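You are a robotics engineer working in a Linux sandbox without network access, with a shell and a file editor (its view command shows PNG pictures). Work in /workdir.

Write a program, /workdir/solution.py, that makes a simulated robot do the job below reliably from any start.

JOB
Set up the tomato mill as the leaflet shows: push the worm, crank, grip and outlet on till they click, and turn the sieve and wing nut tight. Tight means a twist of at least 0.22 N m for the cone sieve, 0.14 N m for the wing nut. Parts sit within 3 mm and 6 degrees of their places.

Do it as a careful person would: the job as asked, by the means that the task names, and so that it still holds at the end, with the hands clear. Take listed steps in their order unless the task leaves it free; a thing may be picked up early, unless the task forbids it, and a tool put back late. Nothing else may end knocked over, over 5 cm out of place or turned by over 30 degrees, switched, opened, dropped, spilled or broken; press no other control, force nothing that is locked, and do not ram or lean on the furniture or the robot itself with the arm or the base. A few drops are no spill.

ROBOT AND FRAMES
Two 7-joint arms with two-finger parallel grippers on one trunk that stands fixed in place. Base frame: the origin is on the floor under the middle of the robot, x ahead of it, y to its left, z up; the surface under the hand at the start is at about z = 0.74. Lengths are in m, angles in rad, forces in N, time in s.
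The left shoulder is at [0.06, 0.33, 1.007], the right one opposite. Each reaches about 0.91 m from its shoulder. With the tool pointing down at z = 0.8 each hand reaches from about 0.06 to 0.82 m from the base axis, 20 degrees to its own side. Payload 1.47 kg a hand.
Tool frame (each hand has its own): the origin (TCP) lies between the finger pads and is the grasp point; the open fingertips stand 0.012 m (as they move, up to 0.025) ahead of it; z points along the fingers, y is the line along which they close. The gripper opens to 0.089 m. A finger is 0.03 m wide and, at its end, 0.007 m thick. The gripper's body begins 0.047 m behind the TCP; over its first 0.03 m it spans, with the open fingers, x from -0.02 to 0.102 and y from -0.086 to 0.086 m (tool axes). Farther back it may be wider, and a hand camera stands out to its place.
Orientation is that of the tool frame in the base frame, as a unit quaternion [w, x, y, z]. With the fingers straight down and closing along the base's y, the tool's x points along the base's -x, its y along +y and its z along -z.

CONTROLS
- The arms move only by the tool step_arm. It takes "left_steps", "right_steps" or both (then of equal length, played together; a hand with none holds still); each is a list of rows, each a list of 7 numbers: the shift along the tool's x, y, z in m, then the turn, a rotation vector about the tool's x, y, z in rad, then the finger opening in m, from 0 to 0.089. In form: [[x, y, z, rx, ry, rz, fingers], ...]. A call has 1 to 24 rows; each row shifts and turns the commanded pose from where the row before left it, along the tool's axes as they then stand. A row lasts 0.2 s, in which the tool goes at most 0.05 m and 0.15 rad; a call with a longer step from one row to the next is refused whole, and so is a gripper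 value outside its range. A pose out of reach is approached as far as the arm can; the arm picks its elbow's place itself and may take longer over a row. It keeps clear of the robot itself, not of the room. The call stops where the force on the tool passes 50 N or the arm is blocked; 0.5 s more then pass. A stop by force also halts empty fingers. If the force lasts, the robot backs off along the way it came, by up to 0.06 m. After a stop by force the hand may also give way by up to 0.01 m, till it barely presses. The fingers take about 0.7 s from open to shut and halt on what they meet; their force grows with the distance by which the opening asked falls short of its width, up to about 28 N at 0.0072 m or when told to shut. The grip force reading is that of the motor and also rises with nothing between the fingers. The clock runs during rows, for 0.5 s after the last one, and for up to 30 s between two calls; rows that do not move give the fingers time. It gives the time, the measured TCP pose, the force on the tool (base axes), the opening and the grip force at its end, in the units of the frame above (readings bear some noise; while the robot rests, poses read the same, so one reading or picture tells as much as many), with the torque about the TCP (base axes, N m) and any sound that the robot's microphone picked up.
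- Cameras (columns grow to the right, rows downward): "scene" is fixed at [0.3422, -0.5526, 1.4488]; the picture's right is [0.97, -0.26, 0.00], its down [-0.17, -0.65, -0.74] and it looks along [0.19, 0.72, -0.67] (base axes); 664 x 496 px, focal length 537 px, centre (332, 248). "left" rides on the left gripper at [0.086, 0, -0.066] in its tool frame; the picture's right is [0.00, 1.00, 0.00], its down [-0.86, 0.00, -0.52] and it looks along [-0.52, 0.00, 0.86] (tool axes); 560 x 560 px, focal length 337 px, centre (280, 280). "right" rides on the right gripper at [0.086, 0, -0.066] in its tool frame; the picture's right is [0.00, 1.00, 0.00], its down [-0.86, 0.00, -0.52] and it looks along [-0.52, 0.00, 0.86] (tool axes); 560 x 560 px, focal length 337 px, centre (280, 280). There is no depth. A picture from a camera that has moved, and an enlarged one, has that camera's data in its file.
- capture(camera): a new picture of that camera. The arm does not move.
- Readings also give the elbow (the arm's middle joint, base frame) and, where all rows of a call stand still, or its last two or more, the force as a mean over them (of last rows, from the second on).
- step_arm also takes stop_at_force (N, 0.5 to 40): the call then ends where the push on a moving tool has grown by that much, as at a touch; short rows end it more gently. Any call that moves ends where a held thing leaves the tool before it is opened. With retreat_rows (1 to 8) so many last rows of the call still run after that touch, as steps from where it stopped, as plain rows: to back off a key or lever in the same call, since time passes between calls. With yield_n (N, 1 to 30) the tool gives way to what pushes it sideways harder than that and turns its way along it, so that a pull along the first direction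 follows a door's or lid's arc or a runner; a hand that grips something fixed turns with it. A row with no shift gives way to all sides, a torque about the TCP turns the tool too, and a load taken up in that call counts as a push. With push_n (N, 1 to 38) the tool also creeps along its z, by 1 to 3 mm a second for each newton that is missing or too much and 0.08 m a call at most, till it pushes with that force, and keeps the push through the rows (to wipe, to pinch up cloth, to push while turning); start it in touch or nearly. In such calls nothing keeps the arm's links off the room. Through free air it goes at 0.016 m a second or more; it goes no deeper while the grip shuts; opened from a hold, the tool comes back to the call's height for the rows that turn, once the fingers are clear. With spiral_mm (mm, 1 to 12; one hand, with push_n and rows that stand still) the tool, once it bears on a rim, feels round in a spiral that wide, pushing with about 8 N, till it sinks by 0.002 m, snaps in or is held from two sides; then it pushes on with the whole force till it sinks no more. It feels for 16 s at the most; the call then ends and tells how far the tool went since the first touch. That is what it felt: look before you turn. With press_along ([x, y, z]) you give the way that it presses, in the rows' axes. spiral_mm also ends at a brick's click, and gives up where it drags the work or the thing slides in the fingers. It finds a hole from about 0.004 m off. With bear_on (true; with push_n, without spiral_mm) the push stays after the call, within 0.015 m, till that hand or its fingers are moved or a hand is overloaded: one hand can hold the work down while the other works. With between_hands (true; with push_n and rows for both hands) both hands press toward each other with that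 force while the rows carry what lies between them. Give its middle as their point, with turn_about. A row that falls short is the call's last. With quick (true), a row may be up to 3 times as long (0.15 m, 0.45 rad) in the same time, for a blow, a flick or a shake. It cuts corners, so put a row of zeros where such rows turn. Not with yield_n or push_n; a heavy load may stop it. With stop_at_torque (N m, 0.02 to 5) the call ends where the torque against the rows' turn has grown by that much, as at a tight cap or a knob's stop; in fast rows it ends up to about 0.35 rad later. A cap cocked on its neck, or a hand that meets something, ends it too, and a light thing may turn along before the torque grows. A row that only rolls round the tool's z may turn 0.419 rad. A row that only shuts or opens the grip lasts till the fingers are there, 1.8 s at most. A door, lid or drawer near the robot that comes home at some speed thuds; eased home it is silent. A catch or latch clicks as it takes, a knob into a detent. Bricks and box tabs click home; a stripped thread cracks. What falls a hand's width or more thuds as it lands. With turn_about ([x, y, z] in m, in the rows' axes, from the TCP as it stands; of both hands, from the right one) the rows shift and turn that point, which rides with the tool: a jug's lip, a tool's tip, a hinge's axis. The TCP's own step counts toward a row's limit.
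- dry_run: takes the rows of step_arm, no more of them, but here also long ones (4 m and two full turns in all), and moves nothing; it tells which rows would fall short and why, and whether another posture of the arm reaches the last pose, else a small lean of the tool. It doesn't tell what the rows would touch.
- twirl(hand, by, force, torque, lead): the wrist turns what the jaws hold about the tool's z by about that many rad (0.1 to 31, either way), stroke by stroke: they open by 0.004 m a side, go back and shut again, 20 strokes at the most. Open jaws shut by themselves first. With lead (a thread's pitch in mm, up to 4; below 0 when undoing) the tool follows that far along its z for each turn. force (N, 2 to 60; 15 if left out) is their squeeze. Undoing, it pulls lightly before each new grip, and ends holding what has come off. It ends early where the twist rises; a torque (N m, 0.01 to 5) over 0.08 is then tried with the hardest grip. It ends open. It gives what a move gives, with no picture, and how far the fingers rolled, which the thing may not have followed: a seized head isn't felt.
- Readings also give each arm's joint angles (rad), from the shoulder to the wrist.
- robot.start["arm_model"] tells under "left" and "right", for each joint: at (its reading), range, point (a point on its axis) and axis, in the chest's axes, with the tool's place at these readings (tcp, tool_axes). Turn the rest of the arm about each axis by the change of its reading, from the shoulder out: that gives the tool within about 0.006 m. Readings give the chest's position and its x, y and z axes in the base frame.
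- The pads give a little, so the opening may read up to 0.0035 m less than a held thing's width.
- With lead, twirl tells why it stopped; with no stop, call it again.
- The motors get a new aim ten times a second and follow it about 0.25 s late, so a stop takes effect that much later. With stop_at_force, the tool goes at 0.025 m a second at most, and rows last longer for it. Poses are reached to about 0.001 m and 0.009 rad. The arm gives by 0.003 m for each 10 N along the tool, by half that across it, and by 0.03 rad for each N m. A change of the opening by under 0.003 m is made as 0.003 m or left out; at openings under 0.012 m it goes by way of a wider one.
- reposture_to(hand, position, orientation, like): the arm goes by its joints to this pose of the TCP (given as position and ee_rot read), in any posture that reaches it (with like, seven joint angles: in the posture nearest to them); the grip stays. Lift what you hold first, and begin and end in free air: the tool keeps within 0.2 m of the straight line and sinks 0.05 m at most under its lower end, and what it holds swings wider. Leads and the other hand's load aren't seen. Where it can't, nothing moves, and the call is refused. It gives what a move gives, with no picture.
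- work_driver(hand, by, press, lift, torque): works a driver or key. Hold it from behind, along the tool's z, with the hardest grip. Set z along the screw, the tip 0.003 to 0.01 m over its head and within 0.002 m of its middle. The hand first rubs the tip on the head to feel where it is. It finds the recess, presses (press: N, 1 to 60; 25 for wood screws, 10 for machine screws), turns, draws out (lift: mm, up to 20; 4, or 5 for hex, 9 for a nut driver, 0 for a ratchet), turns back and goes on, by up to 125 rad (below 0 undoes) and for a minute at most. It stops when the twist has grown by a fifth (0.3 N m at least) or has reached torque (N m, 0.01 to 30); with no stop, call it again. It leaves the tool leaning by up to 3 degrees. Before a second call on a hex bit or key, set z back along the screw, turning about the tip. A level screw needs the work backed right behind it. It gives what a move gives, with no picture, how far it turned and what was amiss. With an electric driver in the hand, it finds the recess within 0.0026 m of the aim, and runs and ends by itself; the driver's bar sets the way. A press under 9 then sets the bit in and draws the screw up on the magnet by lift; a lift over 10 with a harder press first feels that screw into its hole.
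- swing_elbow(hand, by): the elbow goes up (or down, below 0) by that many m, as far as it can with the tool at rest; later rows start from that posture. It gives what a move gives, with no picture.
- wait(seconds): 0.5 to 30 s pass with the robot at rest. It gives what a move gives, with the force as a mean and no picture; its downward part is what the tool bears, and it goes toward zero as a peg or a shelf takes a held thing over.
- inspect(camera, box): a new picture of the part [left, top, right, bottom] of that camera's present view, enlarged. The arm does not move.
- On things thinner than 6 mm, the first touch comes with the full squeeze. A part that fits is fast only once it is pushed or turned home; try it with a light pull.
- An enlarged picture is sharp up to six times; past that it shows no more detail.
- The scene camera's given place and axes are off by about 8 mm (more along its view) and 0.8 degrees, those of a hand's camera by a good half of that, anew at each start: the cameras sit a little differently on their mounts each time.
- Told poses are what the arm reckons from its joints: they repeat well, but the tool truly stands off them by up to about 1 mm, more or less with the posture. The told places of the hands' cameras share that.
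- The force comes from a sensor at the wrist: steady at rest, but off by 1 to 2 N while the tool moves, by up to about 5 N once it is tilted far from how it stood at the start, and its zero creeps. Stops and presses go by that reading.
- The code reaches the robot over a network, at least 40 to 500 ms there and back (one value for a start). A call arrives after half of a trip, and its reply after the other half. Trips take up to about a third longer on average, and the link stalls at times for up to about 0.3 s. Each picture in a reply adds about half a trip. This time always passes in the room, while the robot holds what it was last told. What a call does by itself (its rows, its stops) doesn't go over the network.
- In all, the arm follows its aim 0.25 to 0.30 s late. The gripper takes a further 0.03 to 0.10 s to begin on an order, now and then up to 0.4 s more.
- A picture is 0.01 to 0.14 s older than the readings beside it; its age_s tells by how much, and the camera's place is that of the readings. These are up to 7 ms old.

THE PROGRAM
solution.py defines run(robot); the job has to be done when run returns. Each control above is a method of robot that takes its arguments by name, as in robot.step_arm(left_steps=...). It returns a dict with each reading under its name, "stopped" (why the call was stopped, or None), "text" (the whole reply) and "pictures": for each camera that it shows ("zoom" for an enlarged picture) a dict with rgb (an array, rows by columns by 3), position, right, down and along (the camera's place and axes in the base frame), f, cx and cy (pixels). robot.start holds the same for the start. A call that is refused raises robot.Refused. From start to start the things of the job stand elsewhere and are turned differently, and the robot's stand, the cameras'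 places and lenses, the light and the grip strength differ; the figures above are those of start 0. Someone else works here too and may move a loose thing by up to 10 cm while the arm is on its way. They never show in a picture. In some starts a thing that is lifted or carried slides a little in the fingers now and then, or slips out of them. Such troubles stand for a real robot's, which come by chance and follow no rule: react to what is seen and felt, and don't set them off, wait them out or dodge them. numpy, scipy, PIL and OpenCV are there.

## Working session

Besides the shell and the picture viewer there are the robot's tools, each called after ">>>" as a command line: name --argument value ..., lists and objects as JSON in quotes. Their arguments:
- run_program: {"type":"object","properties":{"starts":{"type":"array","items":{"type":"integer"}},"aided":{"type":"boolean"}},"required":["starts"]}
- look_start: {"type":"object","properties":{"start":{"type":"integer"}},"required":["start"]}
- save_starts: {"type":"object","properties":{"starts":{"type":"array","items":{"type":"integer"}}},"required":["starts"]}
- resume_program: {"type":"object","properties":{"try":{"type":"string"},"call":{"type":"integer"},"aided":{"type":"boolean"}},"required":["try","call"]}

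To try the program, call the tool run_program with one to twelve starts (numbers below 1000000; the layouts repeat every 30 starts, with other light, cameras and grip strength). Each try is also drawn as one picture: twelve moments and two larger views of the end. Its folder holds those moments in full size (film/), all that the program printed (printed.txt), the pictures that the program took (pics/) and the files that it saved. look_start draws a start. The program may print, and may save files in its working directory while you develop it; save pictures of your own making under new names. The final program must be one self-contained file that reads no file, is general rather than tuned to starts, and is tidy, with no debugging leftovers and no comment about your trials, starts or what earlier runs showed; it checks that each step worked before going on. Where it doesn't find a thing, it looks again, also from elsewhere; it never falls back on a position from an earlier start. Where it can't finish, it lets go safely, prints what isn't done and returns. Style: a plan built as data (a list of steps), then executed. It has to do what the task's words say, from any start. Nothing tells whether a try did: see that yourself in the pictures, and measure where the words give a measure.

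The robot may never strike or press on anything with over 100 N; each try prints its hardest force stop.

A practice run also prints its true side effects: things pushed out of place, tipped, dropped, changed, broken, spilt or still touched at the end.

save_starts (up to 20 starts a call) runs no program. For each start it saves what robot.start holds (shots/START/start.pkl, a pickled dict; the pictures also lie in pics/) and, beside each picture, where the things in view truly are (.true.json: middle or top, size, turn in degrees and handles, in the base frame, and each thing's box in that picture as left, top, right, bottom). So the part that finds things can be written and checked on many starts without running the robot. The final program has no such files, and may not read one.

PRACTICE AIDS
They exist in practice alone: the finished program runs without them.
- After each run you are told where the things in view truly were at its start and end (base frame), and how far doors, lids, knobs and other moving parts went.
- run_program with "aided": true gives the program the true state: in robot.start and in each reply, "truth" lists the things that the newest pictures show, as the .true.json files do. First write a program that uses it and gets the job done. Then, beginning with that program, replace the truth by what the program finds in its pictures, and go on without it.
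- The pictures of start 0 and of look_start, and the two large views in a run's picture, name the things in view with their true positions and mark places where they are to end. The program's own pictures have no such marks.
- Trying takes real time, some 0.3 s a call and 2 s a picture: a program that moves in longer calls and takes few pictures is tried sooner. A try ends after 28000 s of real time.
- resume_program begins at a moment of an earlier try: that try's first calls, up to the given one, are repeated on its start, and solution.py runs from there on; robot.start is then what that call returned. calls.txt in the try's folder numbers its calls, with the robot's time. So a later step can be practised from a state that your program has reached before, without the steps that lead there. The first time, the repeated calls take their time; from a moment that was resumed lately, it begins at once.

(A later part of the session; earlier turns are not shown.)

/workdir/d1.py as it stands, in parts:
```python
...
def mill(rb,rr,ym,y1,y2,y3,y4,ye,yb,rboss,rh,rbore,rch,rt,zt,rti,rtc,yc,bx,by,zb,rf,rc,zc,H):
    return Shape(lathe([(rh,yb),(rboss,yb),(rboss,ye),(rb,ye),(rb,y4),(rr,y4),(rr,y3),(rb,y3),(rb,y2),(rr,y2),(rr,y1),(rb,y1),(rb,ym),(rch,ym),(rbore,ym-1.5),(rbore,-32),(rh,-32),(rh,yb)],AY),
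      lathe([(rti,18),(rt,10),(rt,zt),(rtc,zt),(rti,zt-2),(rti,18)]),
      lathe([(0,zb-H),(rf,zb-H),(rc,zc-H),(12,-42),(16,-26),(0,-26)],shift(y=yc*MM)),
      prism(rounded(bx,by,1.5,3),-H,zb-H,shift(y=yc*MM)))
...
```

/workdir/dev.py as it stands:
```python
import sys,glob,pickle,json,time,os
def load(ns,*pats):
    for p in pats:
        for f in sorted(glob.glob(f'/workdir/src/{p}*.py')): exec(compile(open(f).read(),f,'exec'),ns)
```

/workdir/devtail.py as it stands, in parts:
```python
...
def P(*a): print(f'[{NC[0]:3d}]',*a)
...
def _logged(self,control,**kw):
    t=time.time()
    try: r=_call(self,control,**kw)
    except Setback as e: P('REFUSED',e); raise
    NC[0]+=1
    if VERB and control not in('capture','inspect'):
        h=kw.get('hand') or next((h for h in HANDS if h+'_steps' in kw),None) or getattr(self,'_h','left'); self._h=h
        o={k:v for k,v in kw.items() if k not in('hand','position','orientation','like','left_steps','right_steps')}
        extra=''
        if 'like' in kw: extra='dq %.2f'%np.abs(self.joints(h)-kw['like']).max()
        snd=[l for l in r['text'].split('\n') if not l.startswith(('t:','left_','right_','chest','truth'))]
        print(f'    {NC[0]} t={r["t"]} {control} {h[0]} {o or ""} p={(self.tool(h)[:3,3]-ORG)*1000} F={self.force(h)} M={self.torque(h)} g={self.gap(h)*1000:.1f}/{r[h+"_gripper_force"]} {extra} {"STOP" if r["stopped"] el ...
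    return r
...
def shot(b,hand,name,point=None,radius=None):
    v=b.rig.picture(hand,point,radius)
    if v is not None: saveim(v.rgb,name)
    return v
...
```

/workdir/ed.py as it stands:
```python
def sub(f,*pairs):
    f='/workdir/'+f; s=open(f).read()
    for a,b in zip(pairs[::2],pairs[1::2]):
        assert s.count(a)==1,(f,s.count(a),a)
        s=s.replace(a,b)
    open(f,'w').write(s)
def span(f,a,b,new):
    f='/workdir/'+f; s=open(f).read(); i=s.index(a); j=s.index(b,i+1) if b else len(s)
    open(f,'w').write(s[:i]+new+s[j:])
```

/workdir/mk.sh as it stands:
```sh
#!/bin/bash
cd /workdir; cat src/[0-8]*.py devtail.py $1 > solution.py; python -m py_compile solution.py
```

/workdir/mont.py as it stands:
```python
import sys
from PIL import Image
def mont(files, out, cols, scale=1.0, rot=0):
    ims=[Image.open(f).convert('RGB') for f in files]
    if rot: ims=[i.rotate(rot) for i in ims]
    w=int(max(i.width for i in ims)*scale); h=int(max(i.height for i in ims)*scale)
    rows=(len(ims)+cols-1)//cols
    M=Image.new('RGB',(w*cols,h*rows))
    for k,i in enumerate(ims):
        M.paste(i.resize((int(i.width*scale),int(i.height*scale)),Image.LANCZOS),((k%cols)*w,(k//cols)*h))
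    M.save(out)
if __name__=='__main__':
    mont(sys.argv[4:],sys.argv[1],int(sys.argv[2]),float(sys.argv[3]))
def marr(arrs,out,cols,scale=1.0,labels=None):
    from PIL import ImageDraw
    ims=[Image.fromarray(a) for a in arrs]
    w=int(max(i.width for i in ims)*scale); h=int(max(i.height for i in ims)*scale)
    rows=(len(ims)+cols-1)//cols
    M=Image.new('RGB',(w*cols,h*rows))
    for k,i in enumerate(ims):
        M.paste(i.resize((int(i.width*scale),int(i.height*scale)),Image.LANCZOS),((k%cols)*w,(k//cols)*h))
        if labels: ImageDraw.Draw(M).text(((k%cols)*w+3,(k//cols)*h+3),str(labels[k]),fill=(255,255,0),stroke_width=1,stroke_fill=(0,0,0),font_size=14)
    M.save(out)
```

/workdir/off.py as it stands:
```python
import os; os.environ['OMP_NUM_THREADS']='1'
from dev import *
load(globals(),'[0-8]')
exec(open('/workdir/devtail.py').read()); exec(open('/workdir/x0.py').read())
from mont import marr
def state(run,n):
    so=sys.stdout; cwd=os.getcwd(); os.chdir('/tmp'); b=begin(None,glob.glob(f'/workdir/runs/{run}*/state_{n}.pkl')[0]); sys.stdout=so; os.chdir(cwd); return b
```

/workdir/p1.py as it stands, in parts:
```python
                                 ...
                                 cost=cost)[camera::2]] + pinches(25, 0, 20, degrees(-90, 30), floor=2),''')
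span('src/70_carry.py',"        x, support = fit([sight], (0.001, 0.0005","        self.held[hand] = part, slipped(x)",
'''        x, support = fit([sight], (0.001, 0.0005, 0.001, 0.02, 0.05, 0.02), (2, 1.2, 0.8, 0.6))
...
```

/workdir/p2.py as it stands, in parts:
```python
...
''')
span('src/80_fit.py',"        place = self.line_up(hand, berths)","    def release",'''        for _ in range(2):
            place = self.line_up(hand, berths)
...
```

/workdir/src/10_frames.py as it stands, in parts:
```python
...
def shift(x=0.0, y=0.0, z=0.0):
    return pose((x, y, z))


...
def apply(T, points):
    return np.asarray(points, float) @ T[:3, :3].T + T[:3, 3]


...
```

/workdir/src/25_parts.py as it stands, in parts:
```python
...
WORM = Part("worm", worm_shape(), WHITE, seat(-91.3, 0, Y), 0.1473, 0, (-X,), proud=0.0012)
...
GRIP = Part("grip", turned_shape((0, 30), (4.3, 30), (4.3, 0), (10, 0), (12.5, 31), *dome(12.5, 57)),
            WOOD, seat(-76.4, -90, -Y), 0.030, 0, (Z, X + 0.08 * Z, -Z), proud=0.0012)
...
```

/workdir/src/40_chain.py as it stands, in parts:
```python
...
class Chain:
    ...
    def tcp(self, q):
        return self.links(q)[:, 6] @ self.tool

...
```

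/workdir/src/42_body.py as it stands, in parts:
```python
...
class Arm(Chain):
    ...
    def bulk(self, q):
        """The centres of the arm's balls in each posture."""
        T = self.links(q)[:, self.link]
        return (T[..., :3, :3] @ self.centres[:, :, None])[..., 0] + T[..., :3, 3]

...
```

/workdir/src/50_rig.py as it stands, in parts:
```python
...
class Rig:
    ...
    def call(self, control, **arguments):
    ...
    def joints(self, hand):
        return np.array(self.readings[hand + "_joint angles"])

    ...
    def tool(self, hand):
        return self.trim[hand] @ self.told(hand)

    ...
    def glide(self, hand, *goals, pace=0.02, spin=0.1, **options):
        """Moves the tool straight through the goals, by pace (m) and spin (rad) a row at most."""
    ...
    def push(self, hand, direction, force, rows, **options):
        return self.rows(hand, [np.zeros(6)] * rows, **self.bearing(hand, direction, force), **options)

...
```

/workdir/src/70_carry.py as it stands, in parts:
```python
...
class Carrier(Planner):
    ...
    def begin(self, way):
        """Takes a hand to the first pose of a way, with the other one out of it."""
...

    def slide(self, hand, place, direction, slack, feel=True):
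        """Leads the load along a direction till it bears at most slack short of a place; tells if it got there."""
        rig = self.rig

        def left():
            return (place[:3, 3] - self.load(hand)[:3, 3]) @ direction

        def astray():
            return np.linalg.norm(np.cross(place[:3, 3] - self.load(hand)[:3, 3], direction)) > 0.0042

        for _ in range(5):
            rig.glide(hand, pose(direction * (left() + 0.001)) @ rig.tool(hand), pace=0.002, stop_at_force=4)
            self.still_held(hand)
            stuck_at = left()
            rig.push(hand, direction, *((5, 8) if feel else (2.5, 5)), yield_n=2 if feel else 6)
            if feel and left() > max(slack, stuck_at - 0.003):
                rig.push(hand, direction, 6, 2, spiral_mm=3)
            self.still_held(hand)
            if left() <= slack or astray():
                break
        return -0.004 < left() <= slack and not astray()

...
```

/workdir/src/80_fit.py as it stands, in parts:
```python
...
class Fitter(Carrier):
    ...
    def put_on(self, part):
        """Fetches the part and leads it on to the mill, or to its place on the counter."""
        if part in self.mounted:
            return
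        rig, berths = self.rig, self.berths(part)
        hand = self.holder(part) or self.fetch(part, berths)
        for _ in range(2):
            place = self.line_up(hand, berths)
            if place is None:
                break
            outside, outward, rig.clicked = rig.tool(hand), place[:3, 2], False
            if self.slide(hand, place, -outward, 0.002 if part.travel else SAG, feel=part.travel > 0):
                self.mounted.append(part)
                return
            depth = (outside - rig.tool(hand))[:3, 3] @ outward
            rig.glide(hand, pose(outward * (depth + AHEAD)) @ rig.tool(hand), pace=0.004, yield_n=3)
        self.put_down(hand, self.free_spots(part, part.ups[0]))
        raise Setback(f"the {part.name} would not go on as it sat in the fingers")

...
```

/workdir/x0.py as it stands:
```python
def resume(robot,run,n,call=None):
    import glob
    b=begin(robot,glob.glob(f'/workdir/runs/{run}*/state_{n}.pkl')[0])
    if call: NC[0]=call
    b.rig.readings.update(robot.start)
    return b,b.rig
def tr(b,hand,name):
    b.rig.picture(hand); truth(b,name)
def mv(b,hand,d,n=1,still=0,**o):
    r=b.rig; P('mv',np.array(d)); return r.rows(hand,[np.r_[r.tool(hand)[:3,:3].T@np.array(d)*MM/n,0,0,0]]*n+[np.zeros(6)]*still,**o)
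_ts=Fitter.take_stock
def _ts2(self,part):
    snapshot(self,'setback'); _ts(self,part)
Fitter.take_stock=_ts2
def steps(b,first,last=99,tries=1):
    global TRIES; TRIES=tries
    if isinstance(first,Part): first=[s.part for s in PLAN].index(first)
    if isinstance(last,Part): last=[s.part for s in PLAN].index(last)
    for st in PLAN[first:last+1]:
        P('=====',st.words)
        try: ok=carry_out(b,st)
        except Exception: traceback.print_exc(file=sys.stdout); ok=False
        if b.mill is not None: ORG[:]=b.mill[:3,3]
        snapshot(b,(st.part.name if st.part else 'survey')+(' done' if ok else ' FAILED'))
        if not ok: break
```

```bash
cd /workdir && cat > p3.py <<'E'
from ed import *
sub('devtail.py',"""extra='dq %.2f'%np.abs(self.joints(h)-kw['like']).max()""","""extra='dq %.2f'%np.abs(self.joints(h)-kw['like']).max()+f' like={np.array(kw["like"])} q={self.joints(h)}'""")
sub('src/70_carry.py',"def slide(self, hand, place, direction, slack, feel=True):","def slide(self, hand, place, direction, slack, feel=True, bear=True):",
'''            stuck_at = left()
            rig.push(hand, direction, *((5, 8) if feel else (2.5, 5)), yield_n=2 if feel else 6)
''','''            stuck_at = left()
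            if bear or left() > slack:
                rig.push(hand, direction, *((5, 8) if feel else (2.5, 5)), yield_n=2 if feel else 6)
''',"return -0.004 < left() <= slack and not astray()","return -0.006 < left() <= slack and not astray()")
sub('src/80_fit.py',"feel=part.travel > 0):","part.travel > 0, part is not WORM):")
E
python p3.py; cat > e3.py <<'E'
def run(robot):
    b,r=resume(robot,'049_start3',381)
    steps(b,GRIP,GRIP,1)
E
./mk.sh "x0.py e3.py"; for s in 1 2 3; do echo $s; ./lg 049_start$s 230 | sed -n '/===== set the cup/,$p' | grep -E "on mill|TRUTH|off its|=====" | grep -A1 -E "on mill|off its" | grep -v "^--" | cut -c1-120 | head -24; done
```

```text
1
[515] on mill cup 0.63 202 [ 1.22 -0.28 1.72] tilt 0.1 roll -164.8 middle [ 0.64 187.38 -105.88]
[515] TRUTH skin cup [ 0.54 187.93 -107. ] yaw -159.0 tilt 0 {}
[516] on mill cup 0.70 202 [ 1.79 -0.84 1.46] tilt 0.9 roll -164.7 middle [ 0.93 187.1 -106.14]
[516] TRUTH skin cup [ 0.54 187.93 -107. ] yaw -159.0 tilt 0 {}
set the cup under the outlet: the cup is 2.5 mm and 1 degrees off its place
[527] TRUTH skin cup [ 0.54 186.93 -68. ] yaw -159.0 tilt 0 {}
[536] on mill cup 0.68 202 [ 1.53 -1.22 1.24] tilt 1.6 roll -164.7 middle [ 0.5 186.95 -106.37]
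[536] TRUTH skin cup [ 0.54 187.93 -107. ] yaw -160.0 tilt 0 {}
[537] on mill cup 0.69 202 [ 1.46 -1.14 1.3 ] tilt 1.6 roll -164.6 middle [ 0.4 187.01 -106.31]
[537] TRUTH skin cup [ 0.54 187.93 -107. ] yaw -160.0 tilt 0 {}
[546] on mill cup 0.70 202 [ 1.65 -1.34 1.41] tilt 1.5 roll -164.6 middle [ 0.63 186.8 -106.2 ]
[546] TRUTH skin cup [ 0.54 187.93 -107. ] yaw -159.0 tilt 0 {}
[547] on mill cup 0.70 202 [ 1.67 -1.3 1.34] tilt 1.5 roll -164.7 middle [ 0.62 186.83 -106.27]
[547] TRUTH skin cup [ 0.54 187.93 -107. ] yaw -159.0 tilt 0 {}
[557] on mill cup 0.69 202 [ 1.17 -1.27 1.51] tilt 1.6 roll -164.9 middle [ 0.13 186.87 -106.1 ]
[557] TRUTH skin cup [ -0.46 186.93 -107. ] yaw -158.0 tilt 0 {}
[558] on mill cup 0.69 202 [ 0.89 -1.41 1.36] tilt 1.6 roll -165.0 middle [ -0.13 186.75 -106.25]
[558] TRUTH skin cup [ -0.46 186.93 -107. ] yaw -158.0 tilt 0 {}
[569] on mill cup 0.69 202 [ 1.65 -0.57 1.3 ] tilt 1.5 roll -165.3 middle [ 0.58 187.52 -106.3 ]
[569] TRUTH skin cup [ 0.54 187.93 -107. ] yaw -158.0 tilt 0 {}
[570] on mill cup 0.68 202 [ 1.36 -0.53 1.36] tilt 1.5 roll -165.1 middle [ 0.32 187.59 -106.25]
[570] TRUTH skin cup [ 0.54 187.93 -107. ] yaw -158.0 tilt 0 {}
[594] on mill dish 0.73 214 [ 0.12 -0.84 0.01] tilt 0.2 roll 0.2 middle [ 0.56 102.84 -111.99]
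[594] TRUTH sauce dish [ 1.54 100.93 -112. ] yaw 90.0 tilt 0 {}
2
[532] on mill cup 0.70 201 [ 1.47 -1.33 1.49] tilt 0.9 roll -119.9 middle [ 1.32 186.61 -106.12]
[532] TRUTH skin cup [ -0.7 187.61 -106.47] yaw 39.0 tilt 0 {}
[533] on mill cup 0.70 201 [ 1.37 -1.18 1.46] tilt 0.9 roll -119.7 middle [ 1.23 186.77 -106.14]
[533] TRUTH skin cup [ -0.7 187.61 -106.47] yaw 39.0 tilt 0 {}
[542] on mill cup 0.71 201 [ 0.26 -1.34 1.63] tilt 0.9 roll -120.0 middle [ 0.14 186.61 -105.98]
[542] TRUTH skin cup [ -1.7 187.61 -106.47] yaw 39.0 tilt 0 {}
[543] on mill cup 0.71 201 [ 0.12 -1.2 1.65] tilt 0.9 roll -119.9 middle [ 0.02 186.76 -105.95]
[543] TRUTH skin cup [ -1.7 187.61 -106.47] yaw 39.0 tilt 0 {}
[554] on mill cup 0.70 201 [ 0.46 -1.33 1.27] tilt 0.9 roll -119.6 middle [ 0.35 186.62 -106.33]
[554] TRUTH skin cup [ -0.7 187.61 -106.47] yaw 41.0 tilt 0 {}
[555] on mill cup 0.70 201 [ 0.46 -1.22 1.27] tilt 0.9 roll -119.5 middle [ 0.34 186.73 -106.33]
[555] TRUTH skin cup [ -0.7 187.61 -106.47] yaw 41.0 tilt 0 {}
[564] on mill cup 0.63 203 [ 0.36 -0.5 1.76] tilt 0.1 roll -119.7 middle [ 0.49 187.17 -105.84]
[564] TRUTH skin cup [ -0.7 187.61 -106.47] yaw 42.0 tilt 0 {}
[565] on mill cup 0.69 201 [ 0.9 -1.21 1.4 ] tilt 0.9 roll -119.6 middle [ 0.81 186.77 -106.2 ]
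[565] TRUTH skin cup [ -0.7 187.61 -106.47] yaw 42.0 tilt 0 {}
set the cup under the outlet: the cup is 2.1 mm and 1 degrees off its place
[574] TRUTH skin cup [ -1.7 186.61 -65.47] yaw 42.0 tilt 0 {}
[584] on mill cup 0.70 202 [ 1.08 -1.74 1.47] tilt 0.9 roll -119.8 middle [ 0.99 186.23 -106.13]
[584] TRUTH skin cup [ -0.7 186.61 -106.47] yaw 44.0 tilt 0 {}
[585] on mill cup 0.62 202 [ 0.59 -1.02 1.91] tilt 0.1 roll -119.8 middle [ 0.73 186.64 -105.69]
[585] TRUTH skin cup [ -0.7 186.61 -106.47] yaw 44.0 tilt 0 {}
[596] on mill cup 0.69 203 [ 0.28 -0.09 1.01] tilt 1.4 roll -119.8 middle [ 0.68 187.13 -106.59]
[596] TRUTH skin cup [ -0.7 187.61 -106.47] yaw 45.0 tilt 0 {}
3
[586] on mill cup 0.69 202 [ 0.9 -0.05 1.73] tilt 0.9 roll -135.1 middle [ 0.8 187.91 -105.88]
[586] TRUTH skin cup [ -1. 189.05 -106.42] yaw 6.0 tilt 0 {}
[587] on mill cup 0.69 202 [ 0.67 -0.56 1.65] tilt 0.9 roll -135.2 middle [ 0.58 187.41 -105.95]
[587] TRUTH skin cup [ -1. 189.05 -106.42] yaw 6.0 tilt 0 {}
[613] on mill dish 0.75 216 [-0.17 -0.6 0.71] tilt 0.1 roll -179.5 middle [ 0.7 102.52 -111.29]
[613] TRUTH sauce dish [ -0. 103.05 -111.42] yaw 90.0 tilt 0 {}
[614] on mill dish 0.76 216 [ 0.79 -0.81 0.73] tilt 0.1 roll -179.4 middle [ 0.91 103.49 -111.27]
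[614] TRUTH sauce dish [ -0. 103.05 -111.42] yaw 90.0 tilt 0 {}
[615] on mill cup 0.72 164 [-2.24 -0.65 0.67] tilt 5.5 roll -135.2 middle [ -0.71 188.66 -107.04]
[615] TRUTH skin cup [ -1. 189.05 -106.42] yaw 6.0 tilt 0 {}
see that the cup is still in its place: the cup is 2.4 mm and 5 degrees off its place
[630] TRUTH skin cup [ -1. 190.05 -66.42] yaw 6.0 tilt 1 {}
[639] on mill cup 0.71 202 [ 0.39 -0.14 1.44] tilt 1.5 roll -150.3 middle [ 0.8 187.04 -106.16]
[639] TRUTH skin cup [ -0. 188.05 -106.42] yaw 2.0 tilt 0 {}
```

>>> resume_program --try "049_start3" --call 381 --aided true

```text
start 3: the program ran to its end; ended at 758 s after 34 calls; force stops 1, the hardest at 71 N; side effects: tm grip is still touched; picture: runs/050_start3/film.png
truly, at the start (base frame, m): brass bush middle [0.436, -0.072, 0.745], turned 92.0 degrees; red hopper middle [0.343, 0.476, 0.778], turned -11.0 degrees; beech pusher middle [0.522, 0.015, 0.796], turned 153.0 degrees; sauce dish middle [0.599, 0.465, 0.758], turned -171.0 degrees; skin cup middle [0.434, 0.276, 0.763], turned 142.0 degrees; white worm middle [0.304, 0.24, 0.766], turned 101.0 degrees; cone sieve middle [0.558, 0.265, 0.794], turned 69.0 degrees; skin outlet middle [0.643, 0.266, 0.759], turned -108.0 degrees; mill crank middle [0.347, 0.07, 0.752], turned -11.0 degrees; wing nut middle [0.614, -0.054, 0.753], turned 153.0 degrees; crank grip middle [0.417, 0.146, 0.768], turned 33.0 degrees; oak stave middle [0.445, -0.149, 0.801], turned -180.0 degrees; oak stave middle [0.485, -0.149, 0.801], turned -180.0 degrees; oak stave middle [0.525, -0.149, 0.801], turned -180.0 degrees; oak stave middle [0.565, -0.149, 0.801], turned -180.0 degrees; oak stave middle [0.445, -0.201, 0.801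], turned -180.0 degrees
truly, at the end (base frame, m): brass bush middle [0.55, 0.068, 0.87], turned -1.0 degrees; red hopper middle [0.343, 0.476, 0.778], turned -11.0 degrees; beech pusher middle [0.36, 0.338, 0.796], turned -102.0 degrees; sauce dish middle [0.599, 0.465, 0.758], turned -171.0 degrees; skin cup middle [0.434, 0.276, 0.763], turned 142.0 degrees; white worm middle [0.55, 0.144, 0.87], turned -180.0 degrees; cone sieve middle [0.32, -0.042, 0.794], turned 174.0 degrees; skin outlet middle [0.643, 0.266, 0.759], turned -108.0 degrees; mill crank middle [0.55, 0.038, 0.825], turned 0.0 degrees; wing nut middle [0.55, 0.03, 0.87], turned -180.0 degrees; crank grip middle [0.433, 0.148, 0.8], turned 97.0 degrees; worm rest middle [0.306, 0.229, 0.751], turned -79.0 degrees; oak stave middle [0.485, -0.149, 0.801], turned -180.0 degrees; oak stave middle [0.525, -0.149, 0.801], turned -180.0 degrees; oak stave middle [0.565, -0.149, 0.801], turned -180.0 degrees; strainer disc middle [0.34, -0.165, 0.752], turned 90.0 degrees
```

```bash
cd /workdir; ./lg 050 330 | grep reposture | sed -e 's/F=.*g=/g=/' | cut -c1-200; ls runs/050_start3/film
```

```text
 382 t=712.3 reposture_to r p=[ -29.29 -184.62 200.93] g=55.9/0.0 dq 0.00 like=[ 0.37 -0.24 0.16 2.25 -0.06 0.51 -1. ] q=[ 0.36 -0.24 0.16 2.25 -0.06 0.51 -1. ] 
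 383 t=714.8 reposture_to r p=[-189.22 -323.18 267.57] g=55.9/0.0 dq 0.01 like=[ 0.87 -0.66 -0.77 2.21 0.48 1.49 -2.56] q=[ 0.88 -0.67 -0.78 2.21 0.47 1.48 -2.55] 
 385 t=717.9 reposture_to l p=[-161.76 -23.69 -37.73] g=40.0/0.0 dq 0.01 like=[ 0.88 0.26 0.09 2.23 -0.78 1.2 2.53] q=[ 0.88 0.27 0.1 2.22 -0.78 1.21 2.52] 
 395 t=730.7 reposture_to l p=[-159.23 -56.97 -74.66] g=24.8/28.1 dq 0.01 like=[ 0.55 0.69 0.29 1.65 -0.32 1.57 -0.08] q=[ 0.54 0.69 0.3 1.64 -0.32 1.58 -0.08] 
 404 t=744.8 reposture_to l p=[-161.44 -61.36 -41.48] g=36.3/0.0 dq 0.04 like=[ 1.58 0.26 -0.88 2.25 0.2 0.87 2.63] q=[ 1.54 0.25 -0.84 2.25 0.18 0.87 2.64] 
 415 t=757.8 reposture_to l p=[-129.18 28.31 -50.2 ] g=24.1/27.7 dq 0.49 like=[ 1.17 0.14 -0.45 2.36 -0.73 0.79 0.03] q=[ 1.1 0.18 -0.52 2.3 -0.23 0.88 0.46] STOP stops so far: 1, the hardest at 71 N 
00_0s.png
01_25s.png
02_67s.png
03_96s.png
04_136s.png
05_173s.png
06_251s.png
07_316s.png
08_436s.png
09_544s.png
10_712s.png
11_758s.png
```

```bash
cd /workdir && cat > t11.py <<'E'
from off import *; from off import _desc
b=state('049_start3',415); r=b.rig; arm=r.arms['left']
qs=r.joints('left'); q0=np.array([1.53,0.28,-0.83,2.29,0.2,0.81,2.64]); q1=np.array([1.17,0.14,-0.45,2.36,-0.73,0.79,0.03])
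for q in list(np.linspace(q0,q1,9))+[qs]:
    T=arm.tcp(q)[0]; c=arm.bulk(q)[0]; f,s=arm.pairs
    print((T[:3,3]-ORG)*1000,(apply(T,(0.086,0,-0.082))-ORG)*1000,T[:3,2],(np.linalg.norm(c[f]-c[s],axis=1)-arm.radii[f]-arm.radii[s]).min())
E
python t11.py; tail -36 runs/050_start3/calls.txt | tr '\n' ';'; cat > e4.py <<'E'
def run(robot):
    b=begin(robot); r=b.rig; arm=r.arms['left']
    q0=np.array([1.53,0.28,-0.83,2.29,0.2,0.81,2.64]); q1=np.array([1.17,0.14,-0.45,2.36,-0.73,0.79,0.03])
    def go(q):
        g=arm.tcp(q)[0]; t=r.readings['t']; d=q-r.joints('left')
        try: rep=r.call('reposture_to',hand='left',position=g[:3,3].tolist(),orientation=np.roll(Rotation.from_matrix(g[:3,:3]).as_quat(),1).tolist(),like=q.tolist())
        except Setback: return
        P('DT %.1f'%(rep['t']-t),d)
    r.glide('right',shift(0,-0.25,0)@r.tool('right'))
    now=r.joints('left'); now[6]=0; go(now); now[6]=2.6; go(now)
    e=np.eye(7)
    for q in (q0,q1,q0,(q0+q1)/2,q1,q1+2.6*e[6],q1,q1+1.3*e[6],q1,q1-0.5*e[4],q1,q1-0.3*e[0],q1,q1-0.5*e[3],q1): go(q)
E
./mk.sh "x0.py e4.py"
```

```text
[-165.2   -52.89  -62.67] [-201.64   10.08   31.28] [-0.06  0.14 -0.99] 0.16310203988004504
[-161.7   -42.04  -62.73] [-167.25   26.35   34.28] [-0.03  0.19 -0.98] 0.16277884047938265
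[-157.04  -32.37  -61.65] [-130.94   27.39   37.69] [ 0.01  0.24 -0.97] 0.16245130371922348
[-151.29  -23.94  -59.47] [-98.69  13.94  40.13] [ 0.05  0.28 -0.96] 0.16210994665201953
[-144.56  -16.82  -56.24] [-75.68 -10.78  40.4 ] [ 0.1   0.32 -0.94] 0.16174539134117502
[-136.98  -11.07  -51.98] [-65.34 -41.61  37.78] [ 0.16  0.35 -0.92] 0.16134849946054894
[-128.69   -6.71  -46.72] [-68.75 -72.41  32.08] [ 0.22  0.37 -0.9 ] 0.16091049967914375
[-119.87   -3.75  -40.47] [-84.44 -97.17  23.85] [ 0.29  0.38 -0.88] 0.1604231063845978
[-110.69   -2.19  -33.25] [-108.75 -111.08   14.29] [ 0.36  0.39 -0.85] 0.15987862861110927
[-129.05   26.06  -50.4 ] [-43.26 -18.52  18.68] [-0.03  0.32 -0.95] 0.1652936567484007
380 697.4 s wait;381 697.5 s inspect;382 712.3 s reposture_to;383 714.8 s reposture_to;384 715.9 s wait;385 717.9 s reposture_to;386 719.0 s wait;387 719.0 s inspect;388 719.4 s capture;389 719.6 s capture;390 720.5 s step_arm;391 723.0 s step_arm;392 724.3 s step_arm;393 726.1 s step_arm;394 726.2 s inspect;395 730.7 s reposture_to;396 731.8 s wait;397 731.9 s inspect;398 733.0 s step_arm;399 735.6 s step_arm;400 737.2 s step_arm;401 738.2 s step_arm;402 740.0 s step_arm;403 740.1 s inspect;404 744.8 s reposture_to;405 745.9 s wait;406 746.9 s step_arm;407 747.0 s inspect;408 747.4 s capture;409 747.6 s capture;410 748.5 s step_arm;411 751.0 s step_arm;412 752.0 s step_arm;413 753.8 s step_arm;414 753.9 s inspect;415 757.8 s reposture_to;
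```

>>> run_program --starts '[6]' --aided true

```text
start 6: the program ran to its end; ended at 53 s after 18 calls; force stops 0; side effects: none; picture: runs/051_start6/film.png
truly, at the start (base frame, m): brass bush middle [0.477, 0.034, 0.745], turned 161.0 degrees; red hopper middle [0.469, 0.563, 0.778], turned 122.0 degrees; beech pusher middle [0.801, 0.198, 0.796], turned 42.0 degrees; sauce dish middle [0.755, 0.472, 0.758], turned -89.0 degrees; skin cup middle [0.607, 0.45, 0.763], turned 110.0 degrees; white worm middle [0.498, 0.344, 0.766], turned 72.0 degrees; cone sieve middle [0.622, 0.36, 0.794], turned -86.0 degrees; skin outlet middle [0.666, 0.271, 0.759], turned -22.0 degrees; mill crank middle [0.5, 0.134, 0.752], turned 5.0 degrees; wing nut middle [0.609, 0.123, 0.753], turned -91.0 degrees; crank grip middle [0.596, 0.201, 0.768], turned -72.0 degrees; oak stave middle [0.595, -0.099, 0.801], turned -180.0 degrees; oak stave middle [0.595, -0.151, 0.801], turned -180.0 degrees; oak stave middle [0.635, -0.099, 0.801], turned -180.0 degrees; oak stave middle [0.635, -0.151, 0.801], turned -180.0 degrees; strainer disc middle [0.49, -0.115, 0.752], turned 90.0 degrees
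truly, at the end (base frame, m): brass bush middle [0.477, 0.034, 0.745], turned 161.0 degrees; red hopper middle [0.469, 0.563, 0.778], turned 122.0 degrees; beech pusher middle [0.801, 0.198, 0.796], turned 42.0 degrees; sauce dish middle [0.755, 0.472, 0.758], turned -89.0 degrees; skin cup middle [0.607, 0.45, 0.763], turned 110.0 degrees; white worm middle [0.498, 0.344, 0.766], turned 72.0 degrees; cone sieve middle [0.622, 0.36, 0.794], turned -86.0 degrees; skin outlet middle [0.666, 0.271, 0.759], turned -22.0 degrees; mill crank middle [0.5, 0.134, 0.752], turned 5.0 degrees; wing nut middle [0.609, 0.123, 0.753], turned -91.0 degrees; crank grip middle [0.596, 0.201, 0.768], turned -72.0 degrees; worm rest middle [0.495, 0.334, 0.751], turned -108.0 degrees; strainer disc middle [0.49, -0.115, 0.752], turned 90.0 degrees; oak stave middle [0.595, -0.099, 0.801], turned -180.0 degrees; oak stave middle [0.635, -0.099, 0.801], turned -180.0 degrees; oak stave middle [0.595, -0.151, 0.801], turned -180.0 degrees
```

```bash
cd /workdir && ./lg 051 330 | grep -E "DT|REF|STOP" | cut -c1-200
```

```text
[ 2] DT 3.7 [ 0. 0. 0. 0. 0. 0. -2.52]
[ 3] DT 3.8 [-0.09 -0.04 0.05 -0. 0.04 0.01 2.56]
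[ 4] DT 4.2 [ 2.99 0.68 -1.7 0.53 -0.1 -0.84 0.02]
[ 5] DT 3.9 [-0.33 -0.13 0.35 0.06 -0.91 -0.02 -2.62]
[ 6] DT 3.9 [ 0.41 0.14 -0.43 -0.07 0.95 0.02 2.6 ]
[ 7] DT 2.5 [-0.14 -0.05 0.15 0.03 -0.44 -0.01 -1.32]
[ 8] DT 2.3 [-0.16 -0.07 0.17 0.03 -0.46 -0.01 -1.31]
[ 9] DT 3.9 [-0.05 -0. 0.05 -0. -0.01 0. 2.61]
[ 10] DT 3.8 [-0.02 -0. 0.02 0. -0. -0. -2.6 ]
[ 11] DT 2.4 [ 0.08 0.01 -0.08 -0. 0.02 -0. 1.29]
[ 12] DT 2.4 [ 0.04 0. -0.04 -0. 0.01 -0. -1.31]
[ 13] DT 1.5 [ 0.14 0.01 -0.14 0. -0.48 -0.01 -0.01]
[ 14] DT 1.5 [ 0.12 0.01 -0.12 0. 0.51 -0.02 0. ]
[ 15] DT 2.0 [-0.25 0. -0.06 -0. 0.02 -0. -0.01]
[ 16] DT 2.0 [ 0.24 -0. 0.07 0. -0.02 0.01 0.01]
[ 17] DT 1.5 [ 0.1 0.01 -0.1 -0.5 0.02 -0.01 -0.01]
[ 18] DT 2.3 [ 0.14 0.01 -0.15 0.51 0.02 -0.02 -0.01]
```

```bash
cd /workdir && cat > e4.py <<'E'
def run(robot):
    b,r=resume(robot,'050_start3',415,414); arm=r.arms['left']
    q0=r.joints('left'); q1=np.array([1.17,0.14,-0.45,2.36,-0.73,0.79,0.03]); P('q0',q0)
    def go(q):
        g=arm.tcp(q)[0]; t=r.readings['t']; d=q-r.joints('left')
        try: rep=r.call('reposture_to',hand='left',position=g[:3,3].tolist(),orientation=np.roll(Rotation.from_matrix(g[:3,:3]).as_quat(),1).tolist(),like=q.tolist())
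        except Setback: return
        P('DT %.1f'%(rep['t']-t),(apply(r.tool('left'),(0.086,0,-0.082))-ORG)*1000); return rep
    for k,q in enumerate(np.linspace(q0,q1,9)[1:]):
        go(q)
        if k in(3,4): shot(b,'right','mid',b.mill[:3,3],0.12)
    rep=go(q0); print(rep['text'])
E
./mk.sh "x0.py e4.py"
```

```text
(no output)
```

>>> resume_program --try "050_start3" --call 414

```text
start 3: the program ran to its end; ended at 772 s after 11 calls; force stops 0; side effects: tm grip is still touched; picture: runs/052_start3/film.png
truly, at the start (base frame, m): brass bush middle [0.436, -0.072, 0.745], turned 92.0 degrees; red hopper middle [0.343, 0.476, 0.778], turned -11.0 degrees; beech pusher middle [0.522, 0.015, 0.796], turned 153.0 degrees; sauce dish middle [0.599, 0.465, 0.758], turned -171.0 degrees; skin cup middle [0.434, 0.276, 0.763], turned 142.0 degrees; white worm middle [0.304, 0.24, 0.766], turned 101.0 degrees; cone sieve middle [0.558, 0.265, 0.794], turned 69.0 degrees; skin outlet middle [0.643, 0.266, 0.759], turned -108.0 degrees; mill crank middle [0.347, 0.07, 0.752], turned -11.0 degrees; wing nut middle [0.614, -0.054, 0.753], turned 153.0 degrees; crank grip middle [0.417, 0.146, 0.768], turned 33.0 degrees; oak stave middle [0.445, -0.149, 0.801], turned -180.0 degrees; oak stave middle [0.485, -0.149, 0.801], turned -180.0 degrees; oak stave middle [0.525, -0.149, 0.801], turned -180.0 degrees; oak stave middle [0.565, -0.149, 0.801], turned -180.0 degrees; oak stave middle [0.445, -0.201, 0.801], turned -180.0 degrees
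truly, at the end (base frame, m): brass bush middle [0.55, 0.068, 0.87], turned -1.0 degrees; red hopper middle [0.343, 0.476, 0.778], turned -11.0 degrees; beech pusher middle [0.36, 0.338, 0.796], turned -102.0 degrees; sauce dish middle [0.599, 0.465, 0.758], turned -171.0 degrees; skin cup middle [0.434, 0.276, 0.763], turned 142.0 degrees; white worm middle [0.55, 0.144, 0.87], turned -180.0 degrees; cone sieve middle [0.32, -0.042, 0.794], turned 174.0 degrees; skin outlet middle [0.643, 0.266, 0.759], turned -108.0 degrees; mill crank middle [0.55, 0.038, 0.825], turned 0.0 degrees; wing nut middle [0.55, 0.03, 0.87], turned -180.0 degrees; crank grip middle [0.381, 0.077, 0.791], turned -151.0 degrees; worm rest middle [0.306, 0.229, 0.751], turned -79.0 degrees; oak stave middle [0.485, -0.149, 0.801], turned -180.0 degrees; strainer disc middle [0.34, -0.165, 0.752], turned 90.0 degrees; oak stave middle [0.525, -0.149, 0.801], turned -180.0 degrees; oak stave middle [0.445, -0.201, 0.801], turned -180.0 degrees
```

```bash
cd /workdir; ./lg 052 330 | grep -E "DT|REF|STOP|q0|reposture" | sed -e 's/M=.*like/like/' | cut -c1-230; ls runs/052*/*.jpg
```

```text
[414] q0 [ 1.51 0.27 -0.82 2.29 0.2 0.81 2.62]
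 415 t=758.1 reposture_to l p=[-160.16 -42.44 -61.85] F=[-0.3 -0.1 -0.5] like=[ 1.47 0.26 -0.77 2.3 0.09 0.81 2.3 ] q=[ 1.47 0.26 -0.77 2.29 0.09 0.81 2.29] 
[415] DT 4.2 [-164.09 26.7 34.71]
 416 t=759.2 reposture_to l p=[-155.78 -32.43 -60.64] F=[-0.3 0.2 -0.4] like=[ 1.43 0.24 -0.73 2.3 -0.03 0.81 1.97] q=[ 1.43 0.24 -0.73 2.31 -0.03 0.81 1.97] 
[416] DT 1.1 [-128.56 27.8 38.1 ]
 417 t=760.4 reposture_to l p=[-150.1 -24.02 -58.64] F=[-0.3 0.1 -0.4] like=[ 1.38 0.22 -0.68 2.31 -0.15 0.81 1.65] q=[ 1.39 0.23 -0.69 2.31 -0.14 0.81 1.65] 
[417] DT 1.2 [-97.04 13.96 40.67]
 418 t=762.4 reposture_to l p=[-143.41 -16.21 -55.53] F=[-0.3 0.2 -0.6] like=[ 1.34 0.21 -0.63 2.32 -0.26 0.8 1.33] q=[ 1.3 0.2 -0.59 2.33 -0.28 0.8 1.34] 
[418] DT 2.0 [-74.45 -10.07 41.05]
 420 t=764.5 reposture_to l p=[-135.22 -10.3 -52.03] F=[-0.4 0. -0.8] like=[ 1.3 0.19 -0.59 2.33 -0.38 0.8 1. ] q=[ 1.26 0.19 -0.56 2.33 -0.39 0.8 1.01] 
[420] DT 2.1 [-63.45 -40.73 37.66]
 422 t=765.8 reposture_to l p=[-127.63 -5.89 -46.53] F=[-0.7 -0.1 -0.7] like=[ 1.26 0.17 -0.54 2.34 -0.5 0.8 0.68] q=[ 1.24 0.17 -0.53 2.34 -0.51 0.8 0.68] 
[422] DT 1.3 [-67.85 -71.63 32.38]
 423 t=767.0 reposture_to l p=[-118.93 -3.58 -40.93] F=[-0.6 0.3 -0.7] like=[ 1.21 0.16 -0.5 2.35 -0.61 0.79 0.35] q=[ 1.21 0.16 -0.5 2.35 -0.62 0.79 0.36] 
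[423] DT 1.2 [-83.57 -97.13 23.24]
 424 t=768.2 reposture_to l p=[-109.73 -2.07 -33.43] F=[-0.4 -0.1 -0.7] like=[ 1.17 0.14 -0.45 2.36 -0.73 0.79 0.03] q=[ 1.19 0.14 -0.47 2.36 -0.73 0.79 0.03] 
[424] DT 1.2 [-107.86 -111.12 13.73]
 425 t=772.0 reposture_to l p=[-163.55 -52.84 -61.56] F=[-0.2 0.3 -0.4] like=[ 1.51 0.27 -0.82 2.29 0.2 0.81 2.62] q=[ 1.44 0.26 -0.75 2.29 0.17 0.81 2.63] 
[425] DT 3.8 [-198.03 11.5 32.2 ]
runs/052_start3/419_mid.jpg
runs/052_start3/421_mid.jpg
```

```bash
cd /workdir && python mont.py m1 3 0.8 runs/052_start3/419_mid.jpg runs/052_start3/421_mid.jpg runs/050_start3/film/11_758s.png; ls v/m1.png
```

```text
v/m1.pngTraceback (most recent call last):
    format = EXTENSION[ext]
             ~~~~~~~~~^^^^^
KeyError: ''

The above exception was the direct cause of the following exception:

Traceback (most recent call last):
  File "/workdir/mont.py", line 13, in <module>
    mont(sys.argv[4:],sys.argv[1],int(sys.argv[2]),float(sys.argv[3]))
    ~~~~^^^^^^^^^^^^^^^^^^^^^^^^^^^^^^^^^^^^^^^^^^^^^^^^^^^^^^^^^^^^^^
  File "/workdir/mont.py", line 11, in mont
    M.save(out)
    ~~~~~~^^^^^
ValueError: unknown file extension: 
```

View /workdir/v/m1.png

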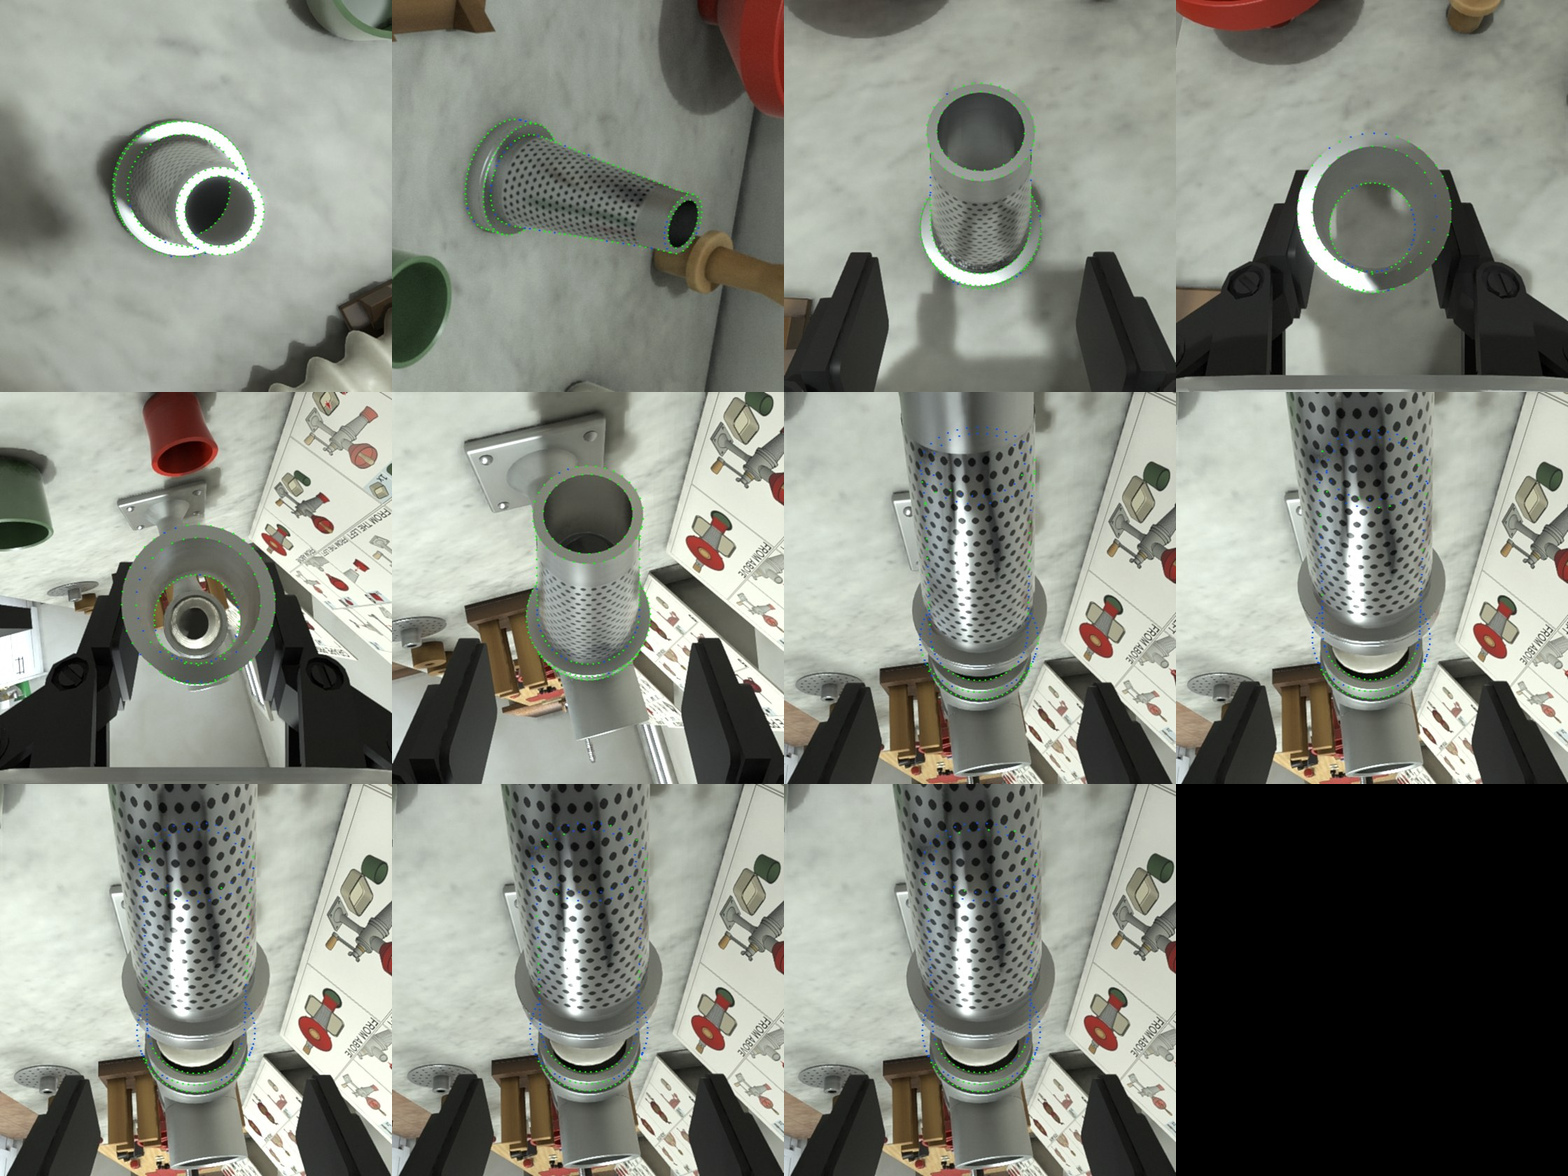

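```bash
cd /workdir && python mont.py v/m1.png 3 0.8 runs/052_start3/419_mid.jpg runs/052_start3/421_mid.jpg runs/050_start3/film/11_758s.png
```

```text
(no output)
```

View /workdir/v/m1.png

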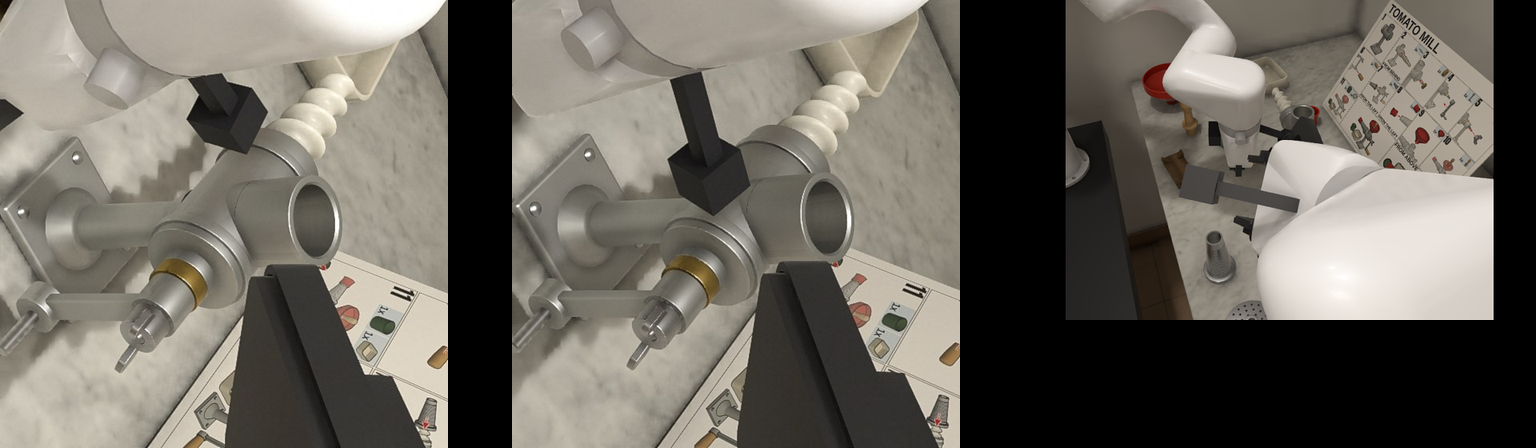

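```bash
cd /workdir && ls runs/051_start6/film | tr '\n' ' '; cat runs/051_start6/calls.txt | tr '\n' ';'; ./lg 051 330 | grep -E "reposture" | sed -e 's/F=.*like/like/' | cut -c1-230 | sed -n '3,8p'; grep -h -B3 -A3 REFUSED runs/049_start[12]/log.txt | cut -c1-100
```

```text
00_0s.png 01_9s.png 02_9s.png 03_17s.png 04_24s.png 05_33s.png 06_33s.png 07_39s.png 08_45s.png 09_50s.png 10_50s.png 11_53s.png 1 4.9 s step_arm;2 8.6 s reposture_to;3 12.4 s reposture_to;4 16.6 s reposture_to;5 20.5 s reposture_to;6 24.4 s reposture_to;7 26.9 s reposture_to;8 29.2 s reposture_to;9 33.1 s reposture_to;10 36.9 s reposture_to;11 39.3 s reposture_to;12 41.7 s reposture_to;13 43.2 s reposture_to;14 44.7 s reposture_to;15 46.7 s reposture_to;16 48.7 s reposture_to;17 50.2 s reposture_to;18 52.5 s reposture_to; 4 t=16.6 reposture_to l p=[385.3 66.7 806.8] like=[ 1.53 0.28 -0.83 2.29 0.2 0.81 2.64] q=[ 1.5 0.27 -0.8 2.29 0.18 0.81 2.65] 
 5 t=20.5 reposture_to l p=[439.9 117.1 836.2] like=[ 1.17 0.14 -0.45 2.36 -0.73 0.79 0.03] q=[ 1.12 0.14 -0.4 2.36 -0.75 0.79 0.04] 
 6 t=24.4 reposture_to l p=[385.4 66.3 807. ] like=[ 1.53 0.28 -0.83 2.29 0.2 0.81 2.64] q=[ 1.49 0.27 -0.79 2.29 0.18 0.81 2.66] 
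 7 t=26.9 reposture_to l p=[405.8 102.4 812.9] like=[ 1.35 0.21 -0.64 2.33 -0.27 0.8 1.33] q=[ 1.33 0.21 -0.62 2.33 -0.27 0.8 1.34] 
 8 t=29.2 reposture_to l p=[439.7 116.7 836.4] like=[ 1.17 0.14 -0.45 2.36 -0.73 0.79 0.03] q=[ 1.22 0.14 -0.5 2.36 -0.72 0.79 0.02] 
 9 t=33.1 reposture_to l p=[439.5 116.6 836.2] like=[ 1.17 0.14 -0.45 2.36 -0.73 0.79 2.63] q=[ 1.19 0.14 -0.47 2.36 -0.73 0.79 2.63] 
[318] > line_up (left .)
    319 t=616.9 reposture_to l  p=[113.93 107.58   0.51] F=[-0.5 -0.2 -0.2] M=[ 0.01 -0.08  0.03] g=
    320 t=618.7 reposture_to l  p=[-38.41 -97.8  123.21] F=[-0.2  0.  -0.2] M=[-0.02 -0.06  0.  ] g=
[320] REFUSED reposture_to was refused: it found no way there; nothing moved
    321 t=620.1 reposture_to l  p=[-132.37 -129.1    64.88] F=[-0.3  0.3 -0.3] M=[-0.06 -0.08 -0.02]
    322 t=621.5 reposture_to l  p=[-211.73  -58.2   -38.49] F=[-0.5  0.5 -0.1] M=[-0.08 -0.1  -0.08]
    323 t=622.6 reposture_to l  p=[-219.   -158.04  -75.43] F=[-0.5  0.  -0.1] M=[-0.03 -0.09 -0.06]
--
[631] load dish 0.8258453113929033 change in tool [-0.13  0.7  -0.58  0.02  0.4   0.21] middle [-190
[631] TRUTH sauce dish [-190.7  -121.39  -71.47] yaw 0.0 tilt 0 {}
[631] > line_up (left .)
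[631] REFUSED reposture_to was refused: it found no way there; nothing moved
    632 t=1093.9 reposture_to l  p=[-172.14 -174.11   19.36] F=[ 1.  -0.8 -1.7] M=[0.04 0.22 0.01] g
[632] REFUSED reposture_to was refused: it found no way there; nothing moved
    633 t=1095.3 reposture_to l  p=[-225.36 -196.37   42.36] F=[ 0.8 -1.2 -2. ] M=[0.07 0.18 0.06] g
    634 t=1096.9 reposture_to l  p=[-328.66 -203.48   56.28] F=[ 0.4 -1.  -1.6] M=[0.1  0.15 0.06] g
    635 t=1100.6 reposture_to l  p=[-77.04  63.53 -67.17] F=[ 0.3 -1.  -1.5] M=[0.07 0.1  0.09] g=4.
```

```bash
cd /workdir && python - <<'E'
from ed import *
span('e4.py',"    for k,q in enumerate",None,'''    at=lambda s:q0+(q1-q0)*s
    for s in (0.5,1,0,0.75,0,0.25,1,0,1,0):
        P('to',s)
        if go(at(s))['stopped']: print(r.readings['text']); break
''')
E
./mk.sh "x0.py e4.py"
```

```text
(no output)
```

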